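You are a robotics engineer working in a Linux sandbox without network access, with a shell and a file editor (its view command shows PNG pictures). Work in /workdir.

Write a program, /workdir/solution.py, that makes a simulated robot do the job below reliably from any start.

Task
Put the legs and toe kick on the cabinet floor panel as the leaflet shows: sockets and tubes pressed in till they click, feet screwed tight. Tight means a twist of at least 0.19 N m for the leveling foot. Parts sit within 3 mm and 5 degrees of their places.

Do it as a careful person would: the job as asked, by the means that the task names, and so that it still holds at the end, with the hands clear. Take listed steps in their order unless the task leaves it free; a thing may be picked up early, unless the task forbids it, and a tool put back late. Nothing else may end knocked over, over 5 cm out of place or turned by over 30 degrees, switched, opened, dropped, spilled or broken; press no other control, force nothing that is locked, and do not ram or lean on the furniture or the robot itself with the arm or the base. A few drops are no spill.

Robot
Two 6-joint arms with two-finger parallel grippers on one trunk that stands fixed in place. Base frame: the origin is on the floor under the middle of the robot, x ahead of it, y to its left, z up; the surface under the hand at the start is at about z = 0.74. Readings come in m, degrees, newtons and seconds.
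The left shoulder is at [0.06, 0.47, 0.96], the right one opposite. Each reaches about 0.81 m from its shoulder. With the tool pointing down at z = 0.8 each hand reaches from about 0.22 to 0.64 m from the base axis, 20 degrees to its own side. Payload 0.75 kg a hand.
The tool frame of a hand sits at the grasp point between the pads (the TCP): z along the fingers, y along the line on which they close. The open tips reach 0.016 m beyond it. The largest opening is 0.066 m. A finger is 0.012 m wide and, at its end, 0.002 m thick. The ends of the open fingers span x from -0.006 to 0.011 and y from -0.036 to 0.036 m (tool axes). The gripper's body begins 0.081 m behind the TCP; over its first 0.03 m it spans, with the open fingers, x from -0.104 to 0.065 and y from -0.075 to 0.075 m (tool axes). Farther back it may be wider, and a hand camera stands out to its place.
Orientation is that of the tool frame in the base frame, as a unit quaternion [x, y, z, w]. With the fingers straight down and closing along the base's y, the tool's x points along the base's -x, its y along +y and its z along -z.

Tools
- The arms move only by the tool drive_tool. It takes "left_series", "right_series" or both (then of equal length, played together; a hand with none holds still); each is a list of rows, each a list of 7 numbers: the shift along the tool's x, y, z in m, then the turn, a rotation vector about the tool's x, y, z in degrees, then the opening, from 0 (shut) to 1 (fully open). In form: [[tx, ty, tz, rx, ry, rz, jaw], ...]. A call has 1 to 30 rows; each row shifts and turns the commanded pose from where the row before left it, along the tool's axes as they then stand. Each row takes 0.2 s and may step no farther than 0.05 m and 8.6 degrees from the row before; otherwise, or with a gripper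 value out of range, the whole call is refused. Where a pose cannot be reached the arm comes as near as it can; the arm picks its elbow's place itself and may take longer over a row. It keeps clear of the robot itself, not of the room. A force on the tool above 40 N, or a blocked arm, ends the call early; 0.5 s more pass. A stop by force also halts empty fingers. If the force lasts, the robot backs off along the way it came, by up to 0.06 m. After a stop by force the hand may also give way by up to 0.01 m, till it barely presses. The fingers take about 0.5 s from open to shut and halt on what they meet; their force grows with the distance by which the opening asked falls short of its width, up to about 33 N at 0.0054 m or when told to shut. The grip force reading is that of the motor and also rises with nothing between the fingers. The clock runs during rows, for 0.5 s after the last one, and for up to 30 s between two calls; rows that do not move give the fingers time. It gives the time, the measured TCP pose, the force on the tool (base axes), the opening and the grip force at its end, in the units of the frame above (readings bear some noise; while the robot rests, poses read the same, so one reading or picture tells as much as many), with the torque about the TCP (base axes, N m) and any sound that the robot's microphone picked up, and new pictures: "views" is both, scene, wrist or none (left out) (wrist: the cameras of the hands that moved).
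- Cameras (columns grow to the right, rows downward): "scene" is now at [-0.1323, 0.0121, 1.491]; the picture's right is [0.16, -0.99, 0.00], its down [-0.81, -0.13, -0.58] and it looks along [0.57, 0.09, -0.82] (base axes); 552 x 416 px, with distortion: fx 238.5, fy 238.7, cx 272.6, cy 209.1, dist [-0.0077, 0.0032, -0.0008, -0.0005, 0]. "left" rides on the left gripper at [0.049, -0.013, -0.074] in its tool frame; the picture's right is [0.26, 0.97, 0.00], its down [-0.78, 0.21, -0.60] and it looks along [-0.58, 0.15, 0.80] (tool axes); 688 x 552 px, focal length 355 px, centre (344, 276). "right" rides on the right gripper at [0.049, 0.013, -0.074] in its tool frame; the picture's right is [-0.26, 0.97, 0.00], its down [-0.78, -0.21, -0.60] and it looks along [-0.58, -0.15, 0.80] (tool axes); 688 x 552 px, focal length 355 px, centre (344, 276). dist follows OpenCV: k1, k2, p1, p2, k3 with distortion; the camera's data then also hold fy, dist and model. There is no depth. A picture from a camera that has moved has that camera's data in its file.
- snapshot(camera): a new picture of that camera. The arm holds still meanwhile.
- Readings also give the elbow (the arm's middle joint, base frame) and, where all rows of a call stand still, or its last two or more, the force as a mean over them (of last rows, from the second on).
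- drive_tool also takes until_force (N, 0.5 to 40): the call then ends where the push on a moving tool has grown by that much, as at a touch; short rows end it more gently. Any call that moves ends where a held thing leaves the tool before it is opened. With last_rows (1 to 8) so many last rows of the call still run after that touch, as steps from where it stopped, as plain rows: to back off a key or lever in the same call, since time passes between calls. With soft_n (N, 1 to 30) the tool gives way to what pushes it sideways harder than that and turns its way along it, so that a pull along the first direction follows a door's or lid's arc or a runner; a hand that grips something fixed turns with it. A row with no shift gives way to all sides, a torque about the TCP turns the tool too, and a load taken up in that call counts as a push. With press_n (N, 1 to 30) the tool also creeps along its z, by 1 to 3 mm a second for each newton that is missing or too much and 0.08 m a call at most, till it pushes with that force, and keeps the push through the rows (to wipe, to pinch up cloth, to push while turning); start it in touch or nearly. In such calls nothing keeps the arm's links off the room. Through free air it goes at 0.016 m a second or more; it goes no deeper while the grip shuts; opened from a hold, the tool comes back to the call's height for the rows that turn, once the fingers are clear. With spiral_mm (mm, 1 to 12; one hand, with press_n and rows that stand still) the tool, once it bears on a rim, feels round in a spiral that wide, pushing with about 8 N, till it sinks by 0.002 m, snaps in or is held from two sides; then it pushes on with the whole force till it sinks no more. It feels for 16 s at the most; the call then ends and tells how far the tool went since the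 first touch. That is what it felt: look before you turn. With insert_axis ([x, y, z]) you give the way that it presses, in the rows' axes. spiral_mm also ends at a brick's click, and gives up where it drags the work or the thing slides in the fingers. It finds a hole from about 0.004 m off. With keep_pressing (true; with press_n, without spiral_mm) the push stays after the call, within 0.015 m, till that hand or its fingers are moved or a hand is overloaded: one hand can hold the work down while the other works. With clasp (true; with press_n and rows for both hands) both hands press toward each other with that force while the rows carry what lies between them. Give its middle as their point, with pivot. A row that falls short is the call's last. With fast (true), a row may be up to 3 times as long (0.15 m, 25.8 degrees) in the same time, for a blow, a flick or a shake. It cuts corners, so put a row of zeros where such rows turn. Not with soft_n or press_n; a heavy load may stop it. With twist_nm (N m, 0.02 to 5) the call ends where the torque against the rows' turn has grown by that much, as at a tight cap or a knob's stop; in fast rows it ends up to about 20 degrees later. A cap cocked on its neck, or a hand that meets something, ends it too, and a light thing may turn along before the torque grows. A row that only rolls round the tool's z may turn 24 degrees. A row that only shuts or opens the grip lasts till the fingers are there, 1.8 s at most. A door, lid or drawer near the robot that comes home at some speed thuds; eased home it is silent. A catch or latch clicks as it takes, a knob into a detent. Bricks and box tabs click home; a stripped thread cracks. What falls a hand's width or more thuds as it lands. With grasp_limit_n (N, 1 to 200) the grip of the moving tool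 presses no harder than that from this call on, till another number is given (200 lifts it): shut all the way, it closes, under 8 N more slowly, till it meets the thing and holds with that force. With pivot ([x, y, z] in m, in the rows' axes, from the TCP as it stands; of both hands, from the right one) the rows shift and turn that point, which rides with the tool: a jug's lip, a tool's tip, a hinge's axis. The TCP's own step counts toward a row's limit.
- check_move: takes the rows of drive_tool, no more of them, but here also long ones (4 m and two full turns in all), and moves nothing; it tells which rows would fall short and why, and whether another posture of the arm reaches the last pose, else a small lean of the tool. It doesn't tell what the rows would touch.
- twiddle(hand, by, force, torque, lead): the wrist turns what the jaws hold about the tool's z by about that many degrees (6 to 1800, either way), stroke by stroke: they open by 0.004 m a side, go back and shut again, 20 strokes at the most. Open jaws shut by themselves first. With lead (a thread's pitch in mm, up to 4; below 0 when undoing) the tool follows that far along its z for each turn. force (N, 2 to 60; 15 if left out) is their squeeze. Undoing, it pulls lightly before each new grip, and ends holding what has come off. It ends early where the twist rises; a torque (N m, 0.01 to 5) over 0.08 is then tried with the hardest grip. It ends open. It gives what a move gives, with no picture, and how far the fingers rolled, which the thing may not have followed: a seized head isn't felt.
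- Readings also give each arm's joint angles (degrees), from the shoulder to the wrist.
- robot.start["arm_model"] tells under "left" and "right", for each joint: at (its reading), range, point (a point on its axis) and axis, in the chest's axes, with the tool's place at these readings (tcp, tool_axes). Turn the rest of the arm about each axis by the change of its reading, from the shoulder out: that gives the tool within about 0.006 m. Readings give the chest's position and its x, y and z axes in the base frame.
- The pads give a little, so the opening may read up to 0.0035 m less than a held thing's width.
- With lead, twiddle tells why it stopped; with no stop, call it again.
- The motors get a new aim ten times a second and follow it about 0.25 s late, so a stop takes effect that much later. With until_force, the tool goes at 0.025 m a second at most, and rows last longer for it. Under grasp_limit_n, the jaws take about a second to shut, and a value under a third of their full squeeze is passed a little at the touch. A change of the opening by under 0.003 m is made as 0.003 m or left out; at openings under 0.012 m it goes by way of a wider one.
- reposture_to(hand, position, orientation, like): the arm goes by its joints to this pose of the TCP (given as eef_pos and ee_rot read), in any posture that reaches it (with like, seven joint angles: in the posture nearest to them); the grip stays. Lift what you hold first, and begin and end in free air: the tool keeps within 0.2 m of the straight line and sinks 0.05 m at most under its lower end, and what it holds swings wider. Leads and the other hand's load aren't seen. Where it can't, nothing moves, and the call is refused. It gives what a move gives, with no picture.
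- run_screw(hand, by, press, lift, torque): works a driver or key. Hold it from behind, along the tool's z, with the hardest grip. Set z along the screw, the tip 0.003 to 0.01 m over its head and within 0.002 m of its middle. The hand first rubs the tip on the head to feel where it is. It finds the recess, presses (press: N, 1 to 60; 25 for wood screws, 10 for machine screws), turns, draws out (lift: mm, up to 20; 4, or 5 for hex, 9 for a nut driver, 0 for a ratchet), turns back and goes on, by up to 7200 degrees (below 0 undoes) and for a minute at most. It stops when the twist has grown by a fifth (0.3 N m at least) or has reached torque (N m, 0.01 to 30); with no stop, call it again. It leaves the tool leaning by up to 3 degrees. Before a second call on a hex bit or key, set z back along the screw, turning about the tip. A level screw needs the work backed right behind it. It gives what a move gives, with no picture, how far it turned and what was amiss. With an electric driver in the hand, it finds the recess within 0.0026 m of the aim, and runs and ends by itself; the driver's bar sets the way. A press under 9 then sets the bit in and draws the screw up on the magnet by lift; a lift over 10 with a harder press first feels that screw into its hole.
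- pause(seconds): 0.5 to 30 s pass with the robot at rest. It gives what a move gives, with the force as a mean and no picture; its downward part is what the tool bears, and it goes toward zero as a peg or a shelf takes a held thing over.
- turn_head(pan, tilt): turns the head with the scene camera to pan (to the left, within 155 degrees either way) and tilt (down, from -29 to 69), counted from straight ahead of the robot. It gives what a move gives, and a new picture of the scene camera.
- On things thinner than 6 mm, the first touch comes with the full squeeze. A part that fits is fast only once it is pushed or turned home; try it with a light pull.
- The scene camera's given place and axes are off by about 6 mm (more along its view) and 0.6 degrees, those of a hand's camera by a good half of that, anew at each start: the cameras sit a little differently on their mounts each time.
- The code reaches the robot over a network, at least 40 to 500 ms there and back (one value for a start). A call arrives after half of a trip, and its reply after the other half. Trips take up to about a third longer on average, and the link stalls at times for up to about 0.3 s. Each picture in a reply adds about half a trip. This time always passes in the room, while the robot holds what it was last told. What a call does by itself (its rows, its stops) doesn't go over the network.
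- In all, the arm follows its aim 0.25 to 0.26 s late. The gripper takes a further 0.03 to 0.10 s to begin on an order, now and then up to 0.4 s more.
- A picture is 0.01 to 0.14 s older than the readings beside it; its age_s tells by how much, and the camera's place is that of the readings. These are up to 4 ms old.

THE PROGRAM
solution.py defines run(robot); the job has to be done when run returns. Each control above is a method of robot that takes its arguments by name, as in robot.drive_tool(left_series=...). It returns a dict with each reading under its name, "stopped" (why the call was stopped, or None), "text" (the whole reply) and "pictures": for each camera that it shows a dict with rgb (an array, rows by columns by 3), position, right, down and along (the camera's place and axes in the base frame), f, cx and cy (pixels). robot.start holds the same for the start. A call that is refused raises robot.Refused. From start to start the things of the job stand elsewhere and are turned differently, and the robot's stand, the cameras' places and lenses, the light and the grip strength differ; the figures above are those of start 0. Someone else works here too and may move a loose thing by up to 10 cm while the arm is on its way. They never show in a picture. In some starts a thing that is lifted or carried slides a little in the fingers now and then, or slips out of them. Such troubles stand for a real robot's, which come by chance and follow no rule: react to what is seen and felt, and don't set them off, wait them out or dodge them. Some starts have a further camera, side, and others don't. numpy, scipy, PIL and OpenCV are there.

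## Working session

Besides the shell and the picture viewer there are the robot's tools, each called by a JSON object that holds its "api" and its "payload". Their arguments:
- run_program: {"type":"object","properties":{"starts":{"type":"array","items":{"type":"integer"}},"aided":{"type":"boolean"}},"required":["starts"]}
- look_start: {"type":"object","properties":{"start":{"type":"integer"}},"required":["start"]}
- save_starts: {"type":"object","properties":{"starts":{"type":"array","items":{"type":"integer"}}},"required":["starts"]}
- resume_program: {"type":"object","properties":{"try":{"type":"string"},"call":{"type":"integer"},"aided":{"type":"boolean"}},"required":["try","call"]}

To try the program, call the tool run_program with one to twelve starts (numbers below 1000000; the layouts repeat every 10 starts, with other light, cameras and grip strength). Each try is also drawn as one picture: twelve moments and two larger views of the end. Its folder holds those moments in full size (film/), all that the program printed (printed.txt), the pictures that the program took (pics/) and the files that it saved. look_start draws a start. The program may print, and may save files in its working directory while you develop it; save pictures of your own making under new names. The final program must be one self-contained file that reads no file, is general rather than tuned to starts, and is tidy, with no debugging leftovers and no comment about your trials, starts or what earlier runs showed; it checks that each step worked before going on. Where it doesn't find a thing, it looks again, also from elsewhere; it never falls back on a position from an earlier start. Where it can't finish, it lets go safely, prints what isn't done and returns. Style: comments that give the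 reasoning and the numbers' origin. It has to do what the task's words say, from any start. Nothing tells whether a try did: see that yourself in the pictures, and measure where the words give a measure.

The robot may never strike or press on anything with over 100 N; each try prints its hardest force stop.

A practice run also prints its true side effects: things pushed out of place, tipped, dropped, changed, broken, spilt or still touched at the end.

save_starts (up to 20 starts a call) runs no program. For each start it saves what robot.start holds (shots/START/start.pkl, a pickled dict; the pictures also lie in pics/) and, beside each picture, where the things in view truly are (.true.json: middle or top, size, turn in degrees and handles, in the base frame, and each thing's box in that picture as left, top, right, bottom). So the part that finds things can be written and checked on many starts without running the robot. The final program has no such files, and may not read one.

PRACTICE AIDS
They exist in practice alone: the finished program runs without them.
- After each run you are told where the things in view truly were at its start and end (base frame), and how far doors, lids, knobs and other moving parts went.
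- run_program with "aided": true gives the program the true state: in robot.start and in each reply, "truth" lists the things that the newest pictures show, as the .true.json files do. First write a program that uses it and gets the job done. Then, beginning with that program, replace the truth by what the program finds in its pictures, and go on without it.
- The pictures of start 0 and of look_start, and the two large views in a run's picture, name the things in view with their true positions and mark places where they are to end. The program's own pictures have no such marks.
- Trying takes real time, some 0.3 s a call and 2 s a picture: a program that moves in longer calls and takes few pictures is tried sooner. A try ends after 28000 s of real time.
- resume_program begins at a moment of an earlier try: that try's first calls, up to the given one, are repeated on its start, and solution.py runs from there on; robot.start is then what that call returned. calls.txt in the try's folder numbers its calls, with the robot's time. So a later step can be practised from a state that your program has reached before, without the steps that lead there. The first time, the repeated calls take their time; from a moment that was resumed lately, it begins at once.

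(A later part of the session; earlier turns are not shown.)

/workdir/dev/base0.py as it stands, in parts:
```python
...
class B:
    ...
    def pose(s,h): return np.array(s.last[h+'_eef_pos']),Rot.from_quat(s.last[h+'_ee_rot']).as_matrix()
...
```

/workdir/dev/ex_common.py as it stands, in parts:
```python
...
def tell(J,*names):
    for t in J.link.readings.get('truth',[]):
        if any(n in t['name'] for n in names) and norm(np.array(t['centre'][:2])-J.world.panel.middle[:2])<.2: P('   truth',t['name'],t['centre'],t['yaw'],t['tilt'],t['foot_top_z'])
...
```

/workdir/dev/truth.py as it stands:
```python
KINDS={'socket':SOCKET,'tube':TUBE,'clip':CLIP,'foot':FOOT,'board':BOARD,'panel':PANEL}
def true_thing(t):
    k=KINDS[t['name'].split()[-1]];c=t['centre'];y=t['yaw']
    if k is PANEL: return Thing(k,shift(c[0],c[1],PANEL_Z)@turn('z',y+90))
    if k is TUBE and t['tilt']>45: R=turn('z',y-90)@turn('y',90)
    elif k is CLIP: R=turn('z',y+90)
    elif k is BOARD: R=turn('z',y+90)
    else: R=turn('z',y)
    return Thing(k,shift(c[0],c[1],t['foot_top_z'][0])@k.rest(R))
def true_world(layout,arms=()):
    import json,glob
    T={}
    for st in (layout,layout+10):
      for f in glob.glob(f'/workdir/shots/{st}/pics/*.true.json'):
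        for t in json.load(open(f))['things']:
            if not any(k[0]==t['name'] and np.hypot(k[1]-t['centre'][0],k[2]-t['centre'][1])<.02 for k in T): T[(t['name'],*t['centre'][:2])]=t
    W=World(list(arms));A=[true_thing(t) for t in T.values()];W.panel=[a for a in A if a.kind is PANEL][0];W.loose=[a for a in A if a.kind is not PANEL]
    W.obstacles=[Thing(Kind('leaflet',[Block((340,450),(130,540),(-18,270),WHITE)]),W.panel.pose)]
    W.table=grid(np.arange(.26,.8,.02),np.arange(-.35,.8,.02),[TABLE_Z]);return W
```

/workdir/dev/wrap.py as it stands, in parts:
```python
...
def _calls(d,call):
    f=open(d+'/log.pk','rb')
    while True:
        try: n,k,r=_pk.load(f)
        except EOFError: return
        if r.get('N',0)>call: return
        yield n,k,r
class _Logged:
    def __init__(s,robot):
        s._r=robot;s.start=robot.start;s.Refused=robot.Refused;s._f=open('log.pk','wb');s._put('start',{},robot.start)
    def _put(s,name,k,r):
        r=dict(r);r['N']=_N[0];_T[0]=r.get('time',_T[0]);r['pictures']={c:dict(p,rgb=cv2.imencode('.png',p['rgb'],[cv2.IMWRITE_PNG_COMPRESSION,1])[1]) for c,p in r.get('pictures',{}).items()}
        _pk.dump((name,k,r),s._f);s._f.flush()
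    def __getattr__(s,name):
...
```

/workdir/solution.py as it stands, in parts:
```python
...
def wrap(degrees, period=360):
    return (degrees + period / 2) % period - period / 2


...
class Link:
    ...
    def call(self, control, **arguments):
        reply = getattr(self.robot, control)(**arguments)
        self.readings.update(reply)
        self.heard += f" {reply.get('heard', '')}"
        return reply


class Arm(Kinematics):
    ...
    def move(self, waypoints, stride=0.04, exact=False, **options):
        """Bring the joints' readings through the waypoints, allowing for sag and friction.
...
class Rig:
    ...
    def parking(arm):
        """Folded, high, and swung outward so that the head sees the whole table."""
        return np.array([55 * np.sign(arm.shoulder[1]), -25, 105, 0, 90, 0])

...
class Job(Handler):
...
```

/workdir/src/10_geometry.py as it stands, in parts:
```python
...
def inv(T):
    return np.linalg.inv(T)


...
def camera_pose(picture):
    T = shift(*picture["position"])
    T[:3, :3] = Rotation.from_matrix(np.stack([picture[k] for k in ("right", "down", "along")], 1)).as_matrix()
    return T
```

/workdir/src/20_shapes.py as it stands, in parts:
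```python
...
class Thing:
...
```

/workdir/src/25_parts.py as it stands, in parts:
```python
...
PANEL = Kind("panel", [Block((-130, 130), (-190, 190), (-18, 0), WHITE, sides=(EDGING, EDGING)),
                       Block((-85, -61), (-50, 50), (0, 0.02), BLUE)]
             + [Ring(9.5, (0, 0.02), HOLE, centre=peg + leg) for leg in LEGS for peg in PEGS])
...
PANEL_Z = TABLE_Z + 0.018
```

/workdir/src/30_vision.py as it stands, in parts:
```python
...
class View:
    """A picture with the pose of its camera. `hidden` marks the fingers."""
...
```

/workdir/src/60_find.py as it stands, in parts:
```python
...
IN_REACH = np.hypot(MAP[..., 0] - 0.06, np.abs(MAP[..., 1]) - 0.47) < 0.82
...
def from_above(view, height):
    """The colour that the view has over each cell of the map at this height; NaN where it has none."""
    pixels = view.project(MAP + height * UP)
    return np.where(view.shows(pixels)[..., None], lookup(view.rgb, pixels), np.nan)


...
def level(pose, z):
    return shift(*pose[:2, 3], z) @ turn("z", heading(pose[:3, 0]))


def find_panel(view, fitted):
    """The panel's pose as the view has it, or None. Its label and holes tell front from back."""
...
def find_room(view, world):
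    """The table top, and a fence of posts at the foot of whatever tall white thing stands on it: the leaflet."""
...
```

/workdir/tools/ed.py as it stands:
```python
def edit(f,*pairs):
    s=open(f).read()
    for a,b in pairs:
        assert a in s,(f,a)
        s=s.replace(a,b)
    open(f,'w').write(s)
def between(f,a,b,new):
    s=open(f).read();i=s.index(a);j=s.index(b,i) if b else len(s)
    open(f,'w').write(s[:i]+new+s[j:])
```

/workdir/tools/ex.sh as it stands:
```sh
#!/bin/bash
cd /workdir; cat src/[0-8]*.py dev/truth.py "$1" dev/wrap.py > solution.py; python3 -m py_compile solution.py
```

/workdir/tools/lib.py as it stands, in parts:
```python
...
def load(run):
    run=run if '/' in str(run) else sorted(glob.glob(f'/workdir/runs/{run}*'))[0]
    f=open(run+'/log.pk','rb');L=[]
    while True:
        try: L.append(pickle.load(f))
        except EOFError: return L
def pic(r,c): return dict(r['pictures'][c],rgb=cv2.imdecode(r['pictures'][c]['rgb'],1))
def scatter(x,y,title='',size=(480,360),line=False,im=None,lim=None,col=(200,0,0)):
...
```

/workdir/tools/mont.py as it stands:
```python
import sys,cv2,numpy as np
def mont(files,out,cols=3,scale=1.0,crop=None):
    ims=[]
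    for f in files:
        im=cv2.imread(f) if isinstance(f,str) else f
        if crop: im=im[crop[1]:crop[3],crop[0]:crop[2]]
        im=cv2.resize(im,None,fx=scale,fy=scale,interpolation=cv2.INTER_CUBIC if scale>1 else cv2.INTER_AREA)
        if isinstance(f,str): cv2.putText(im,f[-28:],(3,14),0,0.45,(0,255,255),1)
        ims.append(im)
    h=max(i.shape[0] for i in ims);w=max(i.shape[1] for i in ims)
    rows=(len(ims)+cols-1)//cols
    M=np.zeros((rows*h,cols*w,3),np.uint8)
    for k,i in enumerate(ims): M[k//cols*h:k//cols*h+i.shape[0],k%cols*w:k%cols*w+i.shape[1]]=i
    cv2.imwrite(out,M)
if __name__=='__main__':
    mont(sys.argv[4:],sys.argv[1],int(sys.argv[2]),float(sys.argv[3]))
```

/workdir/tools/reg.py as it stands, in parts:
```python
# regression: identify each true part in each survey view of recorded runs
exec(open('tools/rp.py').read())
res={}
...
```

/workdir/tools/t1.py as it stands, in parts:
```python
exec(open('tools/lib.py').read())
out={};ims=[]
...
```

```bash
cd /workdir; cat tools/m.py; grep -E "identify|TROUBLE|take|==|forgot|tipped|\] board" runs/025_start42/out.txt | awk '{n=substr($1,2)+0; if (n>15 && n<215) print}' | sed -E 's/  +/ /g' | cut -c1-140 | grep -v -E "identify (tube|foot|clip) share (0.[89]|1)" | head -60
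```

```text
import sys,glob,cv2,numpy as np
d=sorted(glob.glob(f'/workdir/runs/{sys.argv[1]}*'))[0];ims=[]
for a in sys.argv[2:]:
    n=''.join(c for c in a if c.isdigit());t=a[len(n):]
    f=sorted(glob.glob(f'{d}/d{int(n):04d}{t}*.jpg'))
    if f: ims.append(cv2.imread(f[-1]))
    else: print('none',a)
k=2 if len(ims) in (2,4) else min(3,len(ims));ims=[cv2.resize(i,(688,552)) for i in ims]
while len(ims)%k: ims.append(0*ims[0])
im=np.vstack([np.hstack(ims[i:i+k]) for i in range(0,len(ims),k)])
if k==3: im=cv2.resize(im,None,fx=.8,fy=.8,interpolation=cv2.INTER_AREA)
cv2.imwrite('/tmp/m.png',im)
[32 97s] board 53 1.0 True
[34 101s] identify socket share 0.72 n 111 [-1.4 0.1 -0.7 -0. 0.2 1.6]
[36 107s] identify socket share 0.76 n 119 [ 1.1 3.2 -1.1 -0. 0. 7.8]
[44 130s] identify tube share 0.29 n 21 [ -3.3 4.2 0.6 -0. -0. -14.8]
[44 130s] identify tube share 0.04 n 1 [-0.8 1.7 0.1 -0. -0. -0. ]
[44 130s] identify tube share 0.32 n 20 [-2.6 1.6 0.4 -0. -0. 4.6]
[44 130s] identify tube share 0.11 n 6 [-0.4 -1.8 0.3 -0. -0. -4.5]
[50 155s] identify tube share 0.68 n 78 [ 3.6 3. -2.7 0.1 0.2 -1.7]
[52 162s] identify tube share 0.48 n 53 [ 0.5 -0.5 0.1 0. 0. -0. ]
[67 186s] identify socket share 0.70 n 101 [-0.8 -1.3 -0.2 0. 0. 0.6]
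[73 196s] identify socket share 0.65 n 65 [-0.8 -4.5 -0.1 -0. 0.1 0.1]
[73 196s] identify socket share 0.50 n 57 [-0.8 -1.7 -0.1 -0. 0.1 0.2]
[77 206s] identify tube share 0.57 n 58 [-0.6 4.9 0.2 0. -0. -0.1]
[77 206s] identify tube share 0.37 n 36 [ 0.4 2.8 0.6 -0. 0. -1.9]
[77 206s] identify tube share 0.31 n 26 [ 1.6 1.1 0.3 0. -0. -1.9]
[88 232s] identify socket share 0.48 n 48 [-0.5 4.3 0.1 0. 0. -0.1]
[88 232s] identify tube share 0.54 n 64 [-0.3 1.8 -0.6 -0.1 0.3 -0.2]
[88 232s] identify tube share 0.54 n 64 [-0.3 1.8 -0.6 -0.1 0.3 -0.2]
[88 232s] identify tube share 0.54 n 55 [-0.4 1.1 0.8 0. -0. -0.2]
[88 232s] identify tube share 0.53 n 51 [-0.3 1.3 0.3 0. -0. -0.2]
[88 232s] identify tube share 0.51 n 45 [-0.2 -1.6 0.1 0. -0. -0.1]
[88 232s] identify tube share 0.47 n 42 [-0.1 0.6 0.1 -0. 0.2 -0. ]
[88 232s] identify tube share 0.48 n 36 [-0.2 0.8 0.2 0. 0. 0. ]
[98 260s] identify tube share 0.17 n 11 [ 4.5 -1.3 -0.8 0. -0. 13.9]
[100 264s] identify tube share 0.50 n 41 [ -5.9 -1.6 0.4 -0. 0. -15.3]
[100 264s] identify tube share 0.50 n 43 [ -5.5 1.7 0.8 -0. -0. -15. ]
[100 264s] identify tube share 0.49 n 39 [ -5.5 4.1 1. -0. -0. -14.8]
[100 264s] identify tube share 0.53 n 39 [ 0.2 2.4 0.3 0. -0. -0. ]
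[100 264s] identify tube share 0.51 n 37 [-2.2 -2.4 -0.2 -0. 0. -0.1]
[100 264s] identify tube share 0.53 n 39 [-0.2 -2.8 -0.3 -0. 0. -0.1]
[100 264s] identify tube share 0.50 n 26 [-2.5 2. 0.5 -0. -0. -0.3]
[102 275s] identify tube share 0.47 n 57 [-0.3 -0.2 0.1 -0.1 -0. 0. ]
[104 279s] identify tube share 0.44 n 48 [-4.4 -0.9 -0.4 -0. 0. 0. ]
[108 285s] identify tube share 0.52 n 48 [-0.4 -0.7 -0.1 0. 0. 0.1]
[109 285s] tipped [] missing ['clip']
[109 285s] == the socket at the rear right left 4.3 True 0.0 tilts 30.0 30.0
[112 295s] take socket share 0.64 n 158 [-1.5 1. -1.9 -0.2 0.1 0.4]
[157 376s] == the socket at the rear left left 1.1 True 0.0 tilts 0.0 0.0
[159 380s] take socket share 0.80 n 172 [ 0.3 -0.2 -0.9 0. 0.1 -0.3]
[180 415s] == the socket at the front right left 1.6 True 0.0 tilts 0.0 0.0
[182 419s] take socket share 0.83 n 213 [ 0.2 0.6 -0.4 -0. 0. 0.1]
[202 451s] == the socket at the front left left 2.5 True 0.0 tilts 20.0 20.0
[204 455s] take socket share 0.33 n 48 [-2.7 -6.3 0.2 0. 0. -0.2]
[204 455s] TROUBLE the socket is not where it was
[208 463s] board 53 1.0 True
[210 467s] identify tube share 0.46 n 49 [ 0.2 -0.5 -0. 0. -0. 0. ]
```

```bash
cd /workdir && python3 tools/m.py 025_start42 73identify 88identify 100identify 112take 204take 210identify
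```

```text
(no output)
```

View /tmp/m.png

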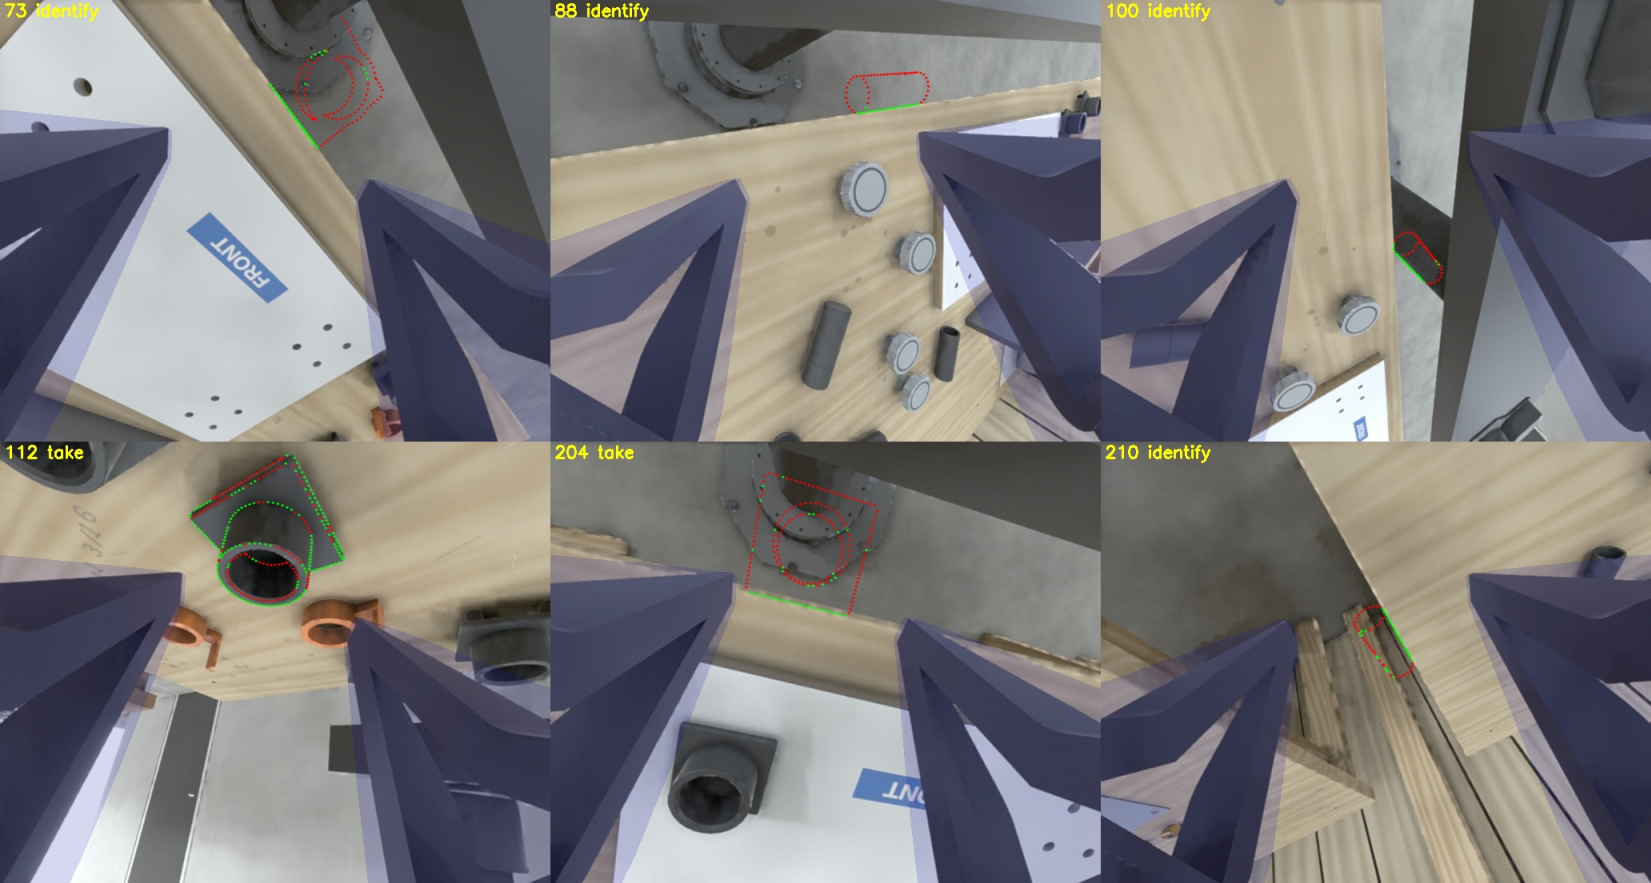

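```bash
cd /workdir && grep -E "identify|TROUBLE|INJECT|take|==|forgot|tipped" runs/025_start43/out.txt | awk '/INJECT drop foot/{p=1} p' | sed -E 's/  +/ /g' | cut -c1-150 | head -14; echo; grep -E "identify|TROUBLE|INJECT|take|==|forgot|tipped|grasp|gripped" runs/025_start46/out.txt | awk '/INJECT drop/{p=1} p' | sed -E 's/  +/ /g' | cut -c1-150 | head -50
```

```text
[692 1222s] INJECT drop foot [0.5062 0.0019 0.8645]
[692 1222s] TROUBLE dropped
[698 1237s] identify foot share 0.34 n 27 [ 0.9 0.2 0.1 -0. -0. 3.1]
[715 1269s] identify tube share 0.43 n 39 [ 0.8 1.2 -0. 0. 0. 0.2]
[721 1281s] identify tube share 0.50 n 38 [ 0.2 1.6 0.3 -0. -0. 0.5]
[723 1285s] identify tube share 0.50 n 32 [0.1 2.3 0.5 0. 0. 0.3]
[729 1296s] identify tube share 0.49 n 47 [0.3 1.1 0.3 0. 0. 0.2]
[729 1296s] identify tube share 0.36 n 29 [ 1.2 2.1 0.6 0. -0. 0.1]
[729 1296s] identify tube share 0.38 n 31 [ 1.8 3.7 1. 0. -0. 0.2]
[731 1305s] identify tube share 0.49 n 27 [ 1.4 -0.7 0.1 0. -0. 0.3]
[731 1305s] identify tube share 0.46 n 38 [ -1.9 3.2 0.9 -0. 0.1 -14.5]
[733 1311s] identify tube share 0.50 n 34 [ 0.3 2.6 0.6 0. -0. 0.1]
[737 1320s] identify tube share 0.51 n 47 [ 1. -0.8 0.1 -0. -0. 0.4]
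[741 1330s] identify foot share 0.26 n 17 [ 0.4 0.6 -0.3 -0. 0. 3.1]

[63 190s] INJECT drop socket [0.5019 0.3204 0.8256]
[63 190s] TROUBLE dropped
[69 202s] identify socket share 0.61 n 75 [-4. 0.8 -0.3 -0.1 0.1 -2.3]
[70 202s] tipped [('leg socket', [0.491, 0.366, 0.768], 28)] missing []
[70 202s] == the socket at the rear right left 4.2 True 0.0 tilts 20.0 20.0
[72 210s] take socket share 0.82 n 184 [-0.3 1.2 -1.6 -0. -0.1 0.3]
[75 215s] at grasp [-0.3 -1.8 -0.8 0.3 -0. -0.1] [ 5. -0.6 -0.6]
[76 216s] gripped 0.0402 [ 3.7 -0.9 0.4]
[140 320s] == the socket at the rear left left 1.0 True 0.0 tilts 0.0 0.0
[143 329s] take socket share 0.84 n 168 [-0.5 -0.5 -0.3 -0. 0. 0.1]
[145 333s] at grasp [-0.7 0.6 0.7 -0. -0.2 0.3] [1.2 1.2 2.3]
[146 334s] gripped 0.0 [-1.6 -0.1 1.2]
[146 334s] TROUBLE the fingers missed the socket
[155 351s] identify tube share 0.39 n 52 [ 0.5 0.2 -0.1 -0. 0. 2.2]
[157 360s] identify socket share 0.74 n 101 [-1.2 0. -1.9 -0. 0.1 -7.8]
[158 360s] tipped [('leg socket', [0.491, 0.365, 0.768], 28)] missing []
[158 360s] == the socket at the rear left left 1.1 True 0.0 tilts 0.0 0.0
[160 369s] take socket share 0.84 n 176 [ 0.4 -0.2 -0.2 0. -0.1 0. ]
[162 373s] at grasp [-0.7 0.9 -0.4 -0.2 -0.2 -0.3] [-0.4 1.2 1.7]
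[163 374s] gripped 0.0398 [-1.7 0.3 3.9]
[179 400s] == the socket at the front right left 1.1 True 0.0 tilts 0.0 0.0
[181 403s] take socket share 0.88 n 226 [-0.7 -0.2 0.4 -0. -0.1 -0.5]
[183 407s] at grasp [-1.3 0.4 -0.1 0. -0.5 0.2] [-1.6 0.5 2.2]
[184 408s] gripped 0.0406 [-1.7 0.4 3.3]
[200 432s] == the socket at the front left left 5.3 True 0.0 tilts 29.0 40.0
[202 435s] take socket share 0.21 n 27 [-4.4 -1.9 -3.2 0. -0. -0.8]
[202 435s] TROUBLE the socket is not where it was
[208 446s] identify socket share 0.56 n 54 [ 1. -0.1 -0.8 0.1 -0.1 -7.5]
[209 446s] tipped [('leg socket', [0.491, 0.365, 0.768], 28)] missing []
[209 446s] == the socket at the front left left 5.4 True 0.0 tilts 38.0 30.0
[211 452s] take socket share 0.24 n 38 [-7.7 2.9 -0.4 0. -0. -2. ]
[211 452s] TROUBLE the socket is not where it was
[217 463s] identify socket share 0.56 n 55 [-0.8 -2.7 -1.2 0.1 -0. 7.3]
[218 463s] tipped [('leg socket', [0.491, 0.365, 0.768], 28)] missing []
[218 463s] == the socket at the front left left 6.1 True 0.0 tilts 50.0 20.0
[220 469s] take socket share 0.24 n 28 [-4.1 4.2 -2.9 0. 0. -0.6]
[220 469s] TROUBLE the socket is not where it was
[226 480s] identify socket share 0.55 n 52 [-1. -2.4 -0.5 0. -0. 7.8]
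[227 480s] tipped [('leg socket', [0.491, 0.365, 0.768], 28)] missing []
[227 480s] == the socket at the front left left 6.4 True 0.0 tilts 38.0 30.0
[229 489s] take socket share 0.31 n 48 [ 2.3 -2.1 -1.4 -0. 0. 2.4]
[229 489s] TROUBLE the socket is not where it was
[235 500s] identify socket share 0.56 n 54 [ 0.5 -0.2 -0.5 0.1 -0.1 -7.5]
[236 500s] tipped [('leg socket', [0.491, 0.365, 0.768], 28)] missing []
[236 500s] == the socket at the front left left 6.6 True 0.0 tilts 44.0 40.0
[238 506s] take socket share 0.59 n 92 [-2.7 2.1 -3.5 -0.1 0.1 2.7]
[241 512s] at grasp [-3.7 3.7 -8.1 -0.1 -1.2 -0.6] [-5.9 9.2 15.5]
[242 513s] gripped 0.0 [-0.1 4.8 7.4]
[242 513s] TROUBLE the fingers missed the socket
[251 528s] identify socket share 0.90 n 87 [ 1.1 -6.6 -1.8 0.1 0. 7.5]
```

```bash
cd /workdir && python3 tools/m.py 025_start46 69identify 143take 202take 238take && cp /tmp/m.png /tmp/m1.png && python3 tools/m.py 025_start43 698identify 715identify 741identify 731identify && python3 -c "
import cv2,numpy as np
cv2.imwrite('/tmp/m.png',cv2.resize(np.hstack([cv2.imread('/tmp/m1.png'),cv2.imread('/tmp/m.png')]),None,fx=.68,fy=.68,interpolation=cv2.INTER_AREA))"; grep tipped runs/025_start4[1346]/out.txt | grep -v "\[\] missing \[\]" | sed -E 's/.*start//; s/  +/ /g' | awk '{k=$1;$1="";$2=""; if(!(s[$0]++)) print k,$0}' | cut -c1-170; grep -h INJECT runs/025_start4*/out.txt
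```

```text
41/out.txt:[179   tipped [('leg socket', [0.386, 0.545, 0.766], 107)] missing []
41/out.txt:[505   tipped [('leveling foot', [0.561, -0.136, 0.759], 55)] missing ['foot']
41/out.txt:[1196   tipped [('leveling foot', [0.57, -0.151, 0.759], 55)] missing []
43/out.txt:[767   tipped [('leveling foot', [0.548, -0.023, 0.759], 55)] missing ['foot']
44/out.txt:[948   tipped [('leveling foot', [0.463, -0.07, 0.759], 55)] missing []
46/out.txt:[70   tipped [('leg socket', [0.491, 0.366, 0.768], 28)] missing []
46/out.txt:[158   tipped [('leg socket', [0.491, 0.365, 0.768], 28)] missing []
46/out.txt:[252   tipped [('leg socket', [0.505, 0.352, 0.769], 65)] missing []
46/out.txt:[428   tipped [] missing ['foot']
[85 207s] INJECT drop socket [0.4771 0.5201 0.8378]
[417 814s] INJECT drop foot [ 0.5338 -0.0595  0.8553]
[111 247s] INJECT drop socket [0.4082 0.1956 0.8445]
[692 1222s] INJECT drop foot [0.5062 0.0019 0.8645]
[357 701s] INJECT drop clip [0.517  0.4261 0.8787]
[940 1646s] INJECT drop foot [ 0.4663 -0.0355  0.7959]
[63 190s] INJECT drop socket [0.5019 0.3204 0.8256]
[324 664s] INJECT drop tube [ 0.3952 -0.1613  0.8145]
```

View /tmp/m.png

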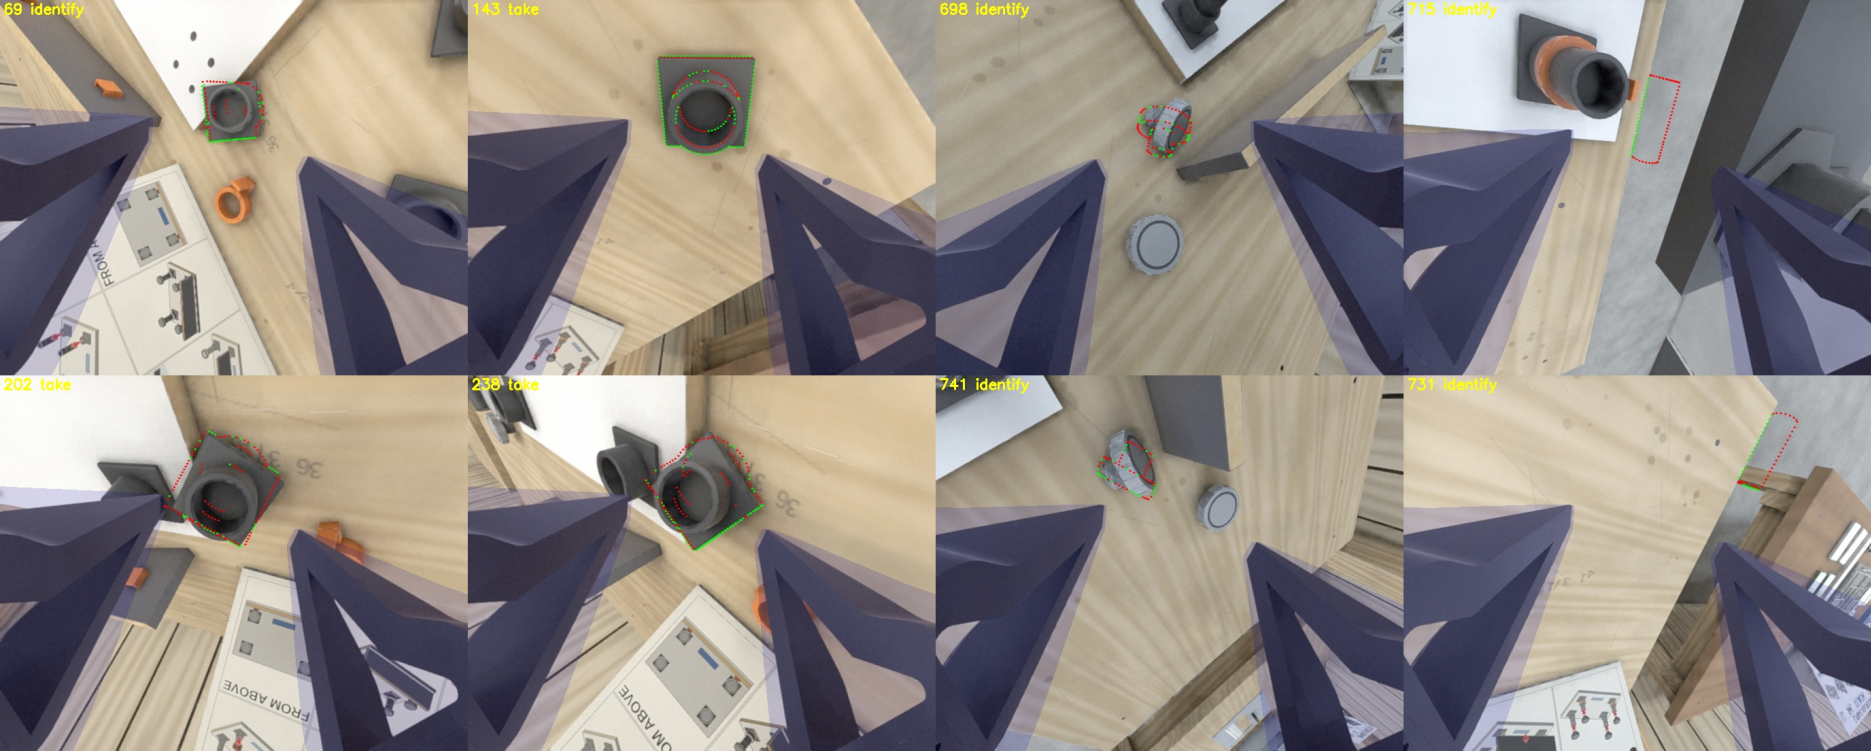

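```bash
cd /workdir && python3 - <<'EOF'
exec(open('tools/ed.py').read())
edit('dev/wrap.py',("s._f=open('log.pk','wb');s._put","s._k=0;s._f=open('log00.pk','wb');s._put"),
("        _pk.dump((name,k,r),s._f);s._f.flush()","        if s._f.tell()>30e6: s._k+=1;s._f=open('log%02d.pk'%s._k,'wb')\n        _pk.dump((name,k,r),s._f);s._f.flush()"),
("""    f=open(d+'/log.pk','rb')
    while True:
        try: n,k,r=_pk.load(f)
        except EOFError: return
        if r.get('N',0)>call: return
        yield n,k,r
""","""    for name in sorted(_glob.glob(d+'/log*.pk')):
      f=open(name,'rb')
      while True:
        try: n,k,r=_pk.load(f)
        except EOFError: break
        if r.get('N',0)>call: return
        yield n,k,r
"""))
edit('tools/lib.py',("""    f=open(run+'/log.pk','rb');L=[]
    while True:
        try: L.append(pickle.load(f))
        except EOFError: return L
""","""    L=[]
    for name in sorted(glob.glob(run+'/log*.pk')):
      f=open(name,'rb')
      while True:
        try: L.append(pickle.load(f))
        except EOFError: break
    return L
"""))
EOF
cat src/[0-9]*.py dev/truth.py > solution.py; cat >> solution.py <<'EOF'
def run(robot):
    J=Job(robot)
    for arm in J.arms:
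        q=J.parking(arm);arm.move([[arm.q[0],*q[1:]],q])
    J.link.call("turn_head",pan=12,tilt=50)
EOF
cat dev/wrap.py >> solution.py; ls runs/015_start*/log*.pk runs/016*/log*.pk runs/018*/log*.pk 2>&1 | head -20; ls /tmp/*.pk; ls shots | wc -l; ls shots/3 shots/3/pics
```

```text
runs/015_start0/log.pk
runs/015_start1/log.pk
runs/015_start2/log.pk
runs/015_start3/log.pk
runs/015_start4/log.pk
runs/015_start5/log.pk
runs/015_start6/log.pk
runs/015_start7/log.pk
runs/015_start8/log.pk
runs/015_start9/log.pk
runs/016_start5/log.pk
runs/018_start3/log.pk
/tmp/servo.pk
20
shots/3:
pics
start.pkl

shots/3/pics:
000_left.json
000_left.png
000_left.true.json
000_right.json
000_right.png
000_right.true.json
000_scene.json
000_scene.png
000_scene.true.json
```

{"api": "run_program", "payload": {"starts": [42,43,46,48,50,51]}}

```text
start 42: the program ran to its end; ended at 12 s after 3 calls; force stops 0; side effects: none; picture: runs/026_start42/film.png
truly, at the start (base frame, m): cabinet floor panel middle [0.416, 0.133, 0.749], turned -92.0 degrees; toe kick clip middle [0.385, 0.479, 0.757], turned -2.0 degrees; toe kick clip middle [0.434, 0.601, 0.757], turned -79.0 degrees; toe kick board middle [0.613, 0.223, 0.789], turned -84.0 degrees; leg socket middle [0.322, 0.388, 0.759], turned -13.0 degrees; leg tube middle [0.675, -0.247, 0.755], turned -21.0 degrees; leveling foot middle [0.412, -0.125, 0.757], turned -76.0 degrees; leg socket middle [0.299, 0.483, 0.759], turned 61.0 degrees; leg tube middle [0.599, -0.349, 0.755], turned -107.0 degrees; leveling foot middle [0.634, -0.142, 0.757], turned 113.0 degrees; leg socket middle [0.477, 0.469, 0.759], turned 83.0 degrees; leg tube middle [0.636, -0.047, 0.755], turned -104.0 degrees; leveling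 foot middle [0.545, -0.162, 0.757], turned -128.0 degrees; leg socket middle [0.561, 0.485, 0.759], turned 168.0 degrees; leg tube middle [0.467, -0.268, 0.755], turned 58.0 degrees; leveling foot middle [0.311, -0.202, 0.757], turned -27.0 degrees
truly, at the end (base frame, m): cabinet floor panel middle [0.416, 0.133, 0.749], turned -92.0 degrees; toe kick clip middle [0.385, 0.479, 0.757], turned -2.0 degrees; toe kick clip middle [0.434, 0.601, 0.757], turned -79.0 degrees; toe kick board middle [0.613, 0.223, 0.789], turned -84.0 degrees; leg socket middle [0.322, 0.388, 0.759], turned -13.0 degrees; leg tube middle [0.675, -0.247, 0.755], turned -21.0 degrees; leveling foot middle [0.412, -0.125, 0.757], turned -76.0 degrees; leg socket middle [0.299, 0.483, 0.759], turned 61.0 degrees; leg tube middle [0.599, -0.349, 0.755], turned -107.0 degrees; leveling foot middle [0.634, -0.142, 0.757], turned 113.0 degrees; leg socket middle [0.477, 0.469, 0.759], turned 83.0 degrees; leg tube middle [0.636, -0.047, 0.755], turned -104.0 degrees; leveling foot middle [0.545, -0.162, 0.757], turned -128.0 degrees; leg socket middle [0.561, 0.485, 0.759], turned 168.0 degrees; leg tube middle [0.467, -0.268, 0.755], turned 58.0 degrees; leveling foot middle [0.311, -0.202, 0.757], turned -27.0 degrees

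start 43: the program ran to its end; ended at 12 s after 3 calls; force stops 0; side effects: none; picture: runs/026_start43/film.png
truly, at the start (base frame, m): cabinet floor panel middle [0.406, 0.228, 0.749], turned -91.0 degrees; toe kick clip middle [0.587, 0.629, 0.757], turned -155.0 degrees; toe kick clip middle [0.587, 0.463, 0.757], turned -3.0 degrees; toe kick board middle [0.636, 0.148, 0.789], turned -98.0 degrees; leg socket middle [0.333, 0.523, 0.759], turned -90.0 degrees; leg tube middle [0.387, -0.009, 0.755], turned 85.0 degrees; leveling foot middle [0.534, -0.025, 0.757], turned 161.0 degrees; leg socket middle [0.293, 0.652, 0.759], turned -78.0 degrees; leg tube middle [0.312, -0.285, 0.755], turned 59.0 degrees; leveling foot middle [0.352, -0.11, 0.757], turned -99.0 degrees; leg socket middle [0.429, 0.504, 0.759], turned -153.0 degrees; leg tube middle [0.466, -0.126, 0.755], turned -178.0 degrees; leveling foot middle [0.623, -0.119, 0.757], turned -153.0 degrees; leg socket middle [0.42, 0.593, 0.759], turned -107.0 degrees; leg tube middle [0.445, -0.251, 0.755], turned 69.0 degrees; leveling foot middle [0.614, -0.238, 0.757], turned 110.0 degrees
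truly, at the end (base frame, m): cabinet floor panel middle [0.406, 0.228, 0.749], turned -91.0 degrees; toe kick clip middle [0.587, 0.629, 0.757], turned -155.0 degrees; toe kick clip middle [0.587, 0.463, 0.757], turned -3.0 degrees; toe kick board middle [0.636, 0.148, 0.789], turned -98.0 degrees; leg socket middle [0.333, 0.523, 0.759], turned -90.0 degrees; leg tube middle [0.387, -0.009, 0.755], turned 85.0 degrees; leveling foot middle [0.534, -0.025, 0.757], turned 161.0 degrees; leg socket middle [0.293, 0.652, 0.759], turned -78.0 degrees; leg tube middle [0.312, -0.285, 0.755], turned 59.0 degrees; leveling foot middle [0.352, -0.11, 0.757], turned -99.0 degrees; leg socket middle [0.429, 0.504, 0.759], turned -153.0 degrees; leg tube middle [0.466, -0.126, 0.755], turned -178.0 degrees; leveling foot middle [0.623, -0.119, 0.757], turned -153.0 degrees; leg socket middle [0.42, 0.593, 0.759], turned -107.0 degrees; leg tube middle [0.445, -0.251, 0.755], turned 69.0 degrees; leveling foot middle [0.614, -0.238, 0.757], turned 110.0 degrees

start 46: the program ran to its end; ended at 11 s after 3 calls; force stops 0; side effects: none; picture: runs/026_start46/film.png
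truly, at the start (base frame, m): cabinet floor panel middle [0.421, 0.152, 0.749], turned -90.0 degrees; toe kick clip middle [0.557, 0.438, 0.757], turned -74.0 degrees; toe kick clip middle [0.505, 0.579, 0.757], turned 149.0 degrees; toe kick board middle [0.651, 0.099, 0.789], turned 105.0 degrees; leg socket middle [0.333, 0.639, 0.759], turned -50.0 degrees; leg tube middle [0.531, -0.299, 0.755], turned -68.0 degrees; leveling foot middle [0.519, -0.093, 0.757], turned 87.0 degrees; leg socket middle [0.314, 0.436, 0.759], turned -130.0 degrees; leg tube middle [0.38, -0.198, 0.755], turned 87.0 degrees; leveling foot middle [0.405, -0.103, 0.757], turned 130.0 degrees; leg socket middle [0.443, 0.417, 0.759], turned -60.0 degrees; leg tube middle [0.333, -0.282, 0.755], turned 124.0 degrees; leveling foot middle [0.579, -0.177, 0.757], turned 161.0 degrees; leg socket middle [0.413, 0.536, 0.759], turned -50.0 degrees; leg tube middle [0.409, -0.282, 0.755], turned -41.0 degrees; leveling foot middle [0.48, -0.218, 0.757], turned -121.0 degrees
truly, at the end (base frame, m): cabinet floor panel middle [0.421, 0.152, 0.749], turned -90.0 degrees; toe kick clip middle [0.557, 0.438, 0.757], turned -74.0 degrees; toe kick clip middle [0.505, 0.579, 0.757], turned 149.0 degrees; toe kick board middle [0.651, 0.099, 0.789], turned 105.0 degrees; leg socket middle [0.333, 0.639, 0.759], turned -50.0 degrees; leg tube middle [0.531, -0.299, 0.755], turned -68.0 degrees; leveling foot middle [0.519, -0.093, 0.757], turned 87.0 degrees; leg socket middle [0.314, 0.436, 0.759], turned -130.0 degrees; leg tube middle [0.38, -0.198, 0.755], turned 87.0 degrees; leveling foot middle [0.405, -0.103, 0.757], turned 130.0 degrees; leg socket middle [0.443, 0.417, 0.759],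 turned -60.0 degrees; leg tube middle [0.333, -0.282, 0.755], turned 124.0 degrees; leveling foot middle [0.579, -0.177, 0.757], turned 161.0 degrees; leg socket middle [0.413, 0.536, 0.759], turned -50.0 degrees; leg tube middle [0.409, -0.282, 0.755], turned -41.0 degrees; leveling foot middle [0.48, -0.218, 0.757], turned -121.0 degrees

start 48: the program ran to its end; ended at 12 s after 3 calls; force stops 0; side effects: none; picture: runs/026_start48/film.png
truly, at the start (base frame, m): cabinet floor panel middle [0.356, 0.166, 0.749], turned -92.0 degrees; toe kick clip middle [0.516, 0.488, 0.757], turned 120.0 degrees; toe kick clip middle [0.254, 0.49, 0.757], turned 86.0 degrees; toe kick board middle [0.54, 0.154, 0.789], turned -89.0 degrees; leg socket middle [0.312, 0.412, 0.759], turned -110.0 degrees; leg tube middle [0.576, -0.173, 0.755], turned -143.0 degrees; leveling foot middle [0.459, -0.167, 0.757], turned -66.0 degrees; leg socket middle [0.359, 0.526, 0.759], turned 109.0 degrees; leg tube middle [0.449, -0.072, 0.755], turned -107.0 degrees; leveling foot middle [0.285, -0.135, 0.757], turned 11.0 degrees; leg socket middle [0.407, 0.412, 0.759], turned 111.0 degrees; leg tube middle [0.664, 0.066, 0.755], turned 133.0 degrees; leveling foot middle [0.3, -0.298, 0.757], turned -117.0 degrees; leg socket middle [0.487, 0.572, 0.759], turned 107.0 degrees; leg tube middle [0.515, -0.268, 0.755], turned 96.0 degrees; leveling foot middle [0.51, -0.34, 0.757], turned 158.0 degrees
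truly, at the end (base frame, m): cabinet floor panel middle [0.356, 0.166, 0.749], turned -92.0 degrees; toe kick clip middle [0.516, 0.488, 0.757], turned 120.0 degrees; toe kick clip middle [0.254, 0.49, 0.757], turned 86.0 degrees; toe kick board middle [0.54, 0.154, 0.789], turned -89.0 degrees; leg socket middle [0.312, 0.412, 0.759], turned -110.0 degrees; leg tube middle [0.576, -0.173, 0.755], turned -143.0 degrees; leveling foot middle [0.459, -0.167, 0.757], turned -66.0 degrees; leg socket middle [0.359, 0.526, 0.759], turned 109.0 degrees; leg tube middle [0.449, -0.072, 0.755], turned -107.0 degrees; leveling foot middle [0.285, -0.135, 0.757], turned 11.0 degrees; leg socket middle [0.407, 0.412, 0.759], turned 111.0 degrees; leg tube middle [0.664, 0.066, 0.755], turned 133.0 degrees; leveling foot middle [0.3, -0.298, 0.757], turned -117.0 degrees; leg socket middle [0.487, 0.572, 0.759], turned 107.0 degrees; leg tube middle [0.515, -0.268, 0.755], turned 96.0 degrees; leveling foot middle [0.51, -0.34, 0.757], turned 158.0 degrees

start 50: the program ran to its end; ended at 11 s after 3 calls; force stops 0; side effects: none; picture: runs/026_start50/film.png
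truly, at the start (base frame, m): cabinet floor panel middle [0.362, 0.261, 0.749], turned -87.0 degrees; toe kick clip middle [0.559, 0.536, 0.757], turned 7.0 degrees; toe kick clip middle [0.522, 0.626, 0.757], turned 150.0 degrees; toe kick board middle [0.54, 0.238, 0.789], turned -92.0 degrees; leg socket middle [0.41, 0.617, 0.759], turned 141.0 degrees; leg tube middle [0.46, -0.125, 0.755], turned 24.0 degrees; leveling foot middle [0.285, -0.077, 0.757], turned -24.0 degrees; leg socket middle [0.478, 0.515, 0.759], turned -111.0 degrees; leg tube middle [0.378, -0.062, 0.755], turned 160.0 degrees; leveling foot middle [0.295, -0.193, 0.757], turned -67.0 degrees; leg socket middle [0.294, 0.515, 0.759], turned -70.0 degrees; leg tube middle [0.618, 0.068, 0.755], turned -102.0 degrees; leveling foot middle [0.67, 0.21, 0.757], turned 82.0 degrees; leg socket middle [0.299, 0.673, 0.759], turned -129.0 degrees; leg tube middle [0.628, -0.092, 0.755], turned 179.0 degrees; leveling foot middle [0.283, 0.008, 0.757], turned -122.0 degrees
truly, at the end (base frame, m): cabinet floor panel middle [0.362, 0.261, 0.749], turned -87.0 degrees; toe kick clip middle [0.559, 0.536, 0.757], turned 7.0 degrees; toe kick clip middle [0.522, 0.626, 0.757], turned 150.0 degrees; toe kick board middle [0.54, 0.238, 0.789], turned -92.0 degrees; leg socket middle [0.41, 0.617, 0.759], turned 141.0 degrees; leg tube middle [0.46, -0.125, 0.755], turned 24.0 degrees; leveling foot middle [0.285, -0.077, 0.757], turned -24.0 degrees; leg socket middle [0.478, 0.515, 0.759], turned -111.0 degrees; leg tube middle [0.378, -0.062, 0.755], turned 160.0 degrees; leveling foot middle [0.295, -0.193, 0.757], turned -67.0 degrees; leg socket middle [0.294, 0.515, 0.759], turned -70.0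 degrees; leg tube middle [0.618, 0.068, 0.755], turned -102.0 degrees; leveling foot middle [0.67, 0.21, 0.757], turned 82.0 degrees; leg socket middle [0.299, 0.673, 0.759], turned -129.0 degrees; leg tube middle [0.628, -0.092, 0.755], turned 179.0 degrees; leveling foot middle [0.283, 0.008, 0.757], turned -122.0 degrees

start 51: the program ran to its end; ended at 12 s after 3 calls; force stops 0; side effects: none; picture: runs/026_start51/film.png
truly, at the start (base frame, m): cabinet floor panel middle [0.425, 0.2, 0.749], turned -90.0 degrees; toe kick clip middle [0.309, 0.465, 0.757], turned -108.0 degrees; toe kick clip middle [0.41, 0.454, 0.757], turned -57.0 degrees; toe kick board middle [0.642, 0.173, 0.789], turned -100.0 degrees; leg socket middle [0.445, 0.597, 0.759], turned 78.0 degrees; leg tube middle [0.324, -0.242, 0.755], turned -22.0 degrees; leveling foot middle [0.537, -0.167, 0.757], turned -157.0 degrees; leg socket middle [0.296, 0.552, 0.759], turned -86.0 degrees; leg tube middle [0.335, -0.078, 0.755], turned 76.0 degrees; leveling foot middle [0.407, -0.239, 0.757], turned 152.0 degrees; leg socket middle [0.56, 0.485, 0.759], turned 61.0 degrees; leg tube middle [0.425, -0.141, 0.755], turned -96.0 degrees; leveling foot middle [0.533, -0.077, 0.757], turned 31.0 degrees; leg socket middle [0.325, 0.688, 0.759], turned 153.0 degrees; leg tube middle [0.57, -0.279, 0.755], turned -113.0 degrees; leveling foot middle [0.639, -0.138, 0.757], turned -89.0 degrees
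truly, at the end (base frame, m): cabinet floor panel middle [0.425, 0.2, 0.749], turned -90.0 degrees; toe kick clip middle [0.309, 0.465, 0.757], turned -108.0 degrees; toe kick clip middle [0.41, 0.454, 0.757], turned -57.0 degrees; toe kick board middle [0.642, 0.173, 0.789], turned -100.0 degrees; leg socket middle [0.445, 0.597, 0.759], turned 78.0 degrees; leg tube middle [0.324, -0.242, 0.755], turned -22.0 degrees; leveling foot middle [0.537, -0.167, 0.757], turned -157.0 degrees; leg socket middle [0.296, 0.552, 0.759], turned -86.0 degrees; leg tube middle [0.335, -0.078, 0.755], turned 76.0 degrees; leveling foot middle [0.407, -0.239, 0.757], turned 152.0 degrees; leg socket middle [0.56, 0.485, 0.759], turned 61.0 degrees; leg tube middle [0.425, -0.141, 0.755], turned -96.0 degrees; leveling foot middle [0.533, -0.077, 0.757], turned 31.0 degrees; leg socket middle [0.325, 0.688, 0.759], turned 153.0 degrees; leg tube middle [0.57, -0.279, 0.755], turned -113.0 degrees; leveling foot middle [0.639, -0.138, 0.757], turned -89.0 degrees
```

```bash
cd /workdir; cat > tools/top.py <<'EOF'
exec(open('tools/rp.py').read())
def setup(run):
    L=load(run);R=type('R',(),dict(start=L[0][2],Refused=KeyError))();J=Job(R);W=J.world
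    r=[x[2] for x in L if 'scene' in x[2].get('pictures',{})][1 if run[:3]!='015' else -1]
    p=pic(r,'scene');v=View(p,camera_pose(p));T=find_panel(v,[]);W.panel=Thing(PANEL,level(T,PANEL_Z));v.pose=W.head=W.panel.pose@inv(T)@v.pose;find_room(v,W)
    return J,v
def show(v,W,tag=''):
    c=np.nan_to_num(from_above(v,0))[::-1,::-1,::-1].astype(np.uint8).copy()
    for m,col in ((W.top,(0,255,0)),(IN_REACH,(255,0,0))):
        cv2.drawContours(c,cv2.findContours(m[::-1,::-1].astype(np.uint8),cv2.RETR_LIST,cv2.CHAIN_APPROX_NONE)[0],-1,col,1)
    cv2.putText(c,tag,(5,40),0,.6,(0,0,255),2);return c[20:]
if __name__=='__main__':
    ims=[]
    for run in sys.argv[1:]:
        J,v=setup(run);ims.append(show(v,J.world,run))
    while len(ims)%3: ims.append(0*ims[0])
    cv2.imwrite('/tmp/m.png',np.vstack([np.hstack(ims[i:i+3]) for i in range(0,len(ims),3)]))
EOF
python3 tools/top.py 026_start{42,43,46,48,50,51} 015_start{0,2,3,4,5,9}
```

```text
(no output)
```

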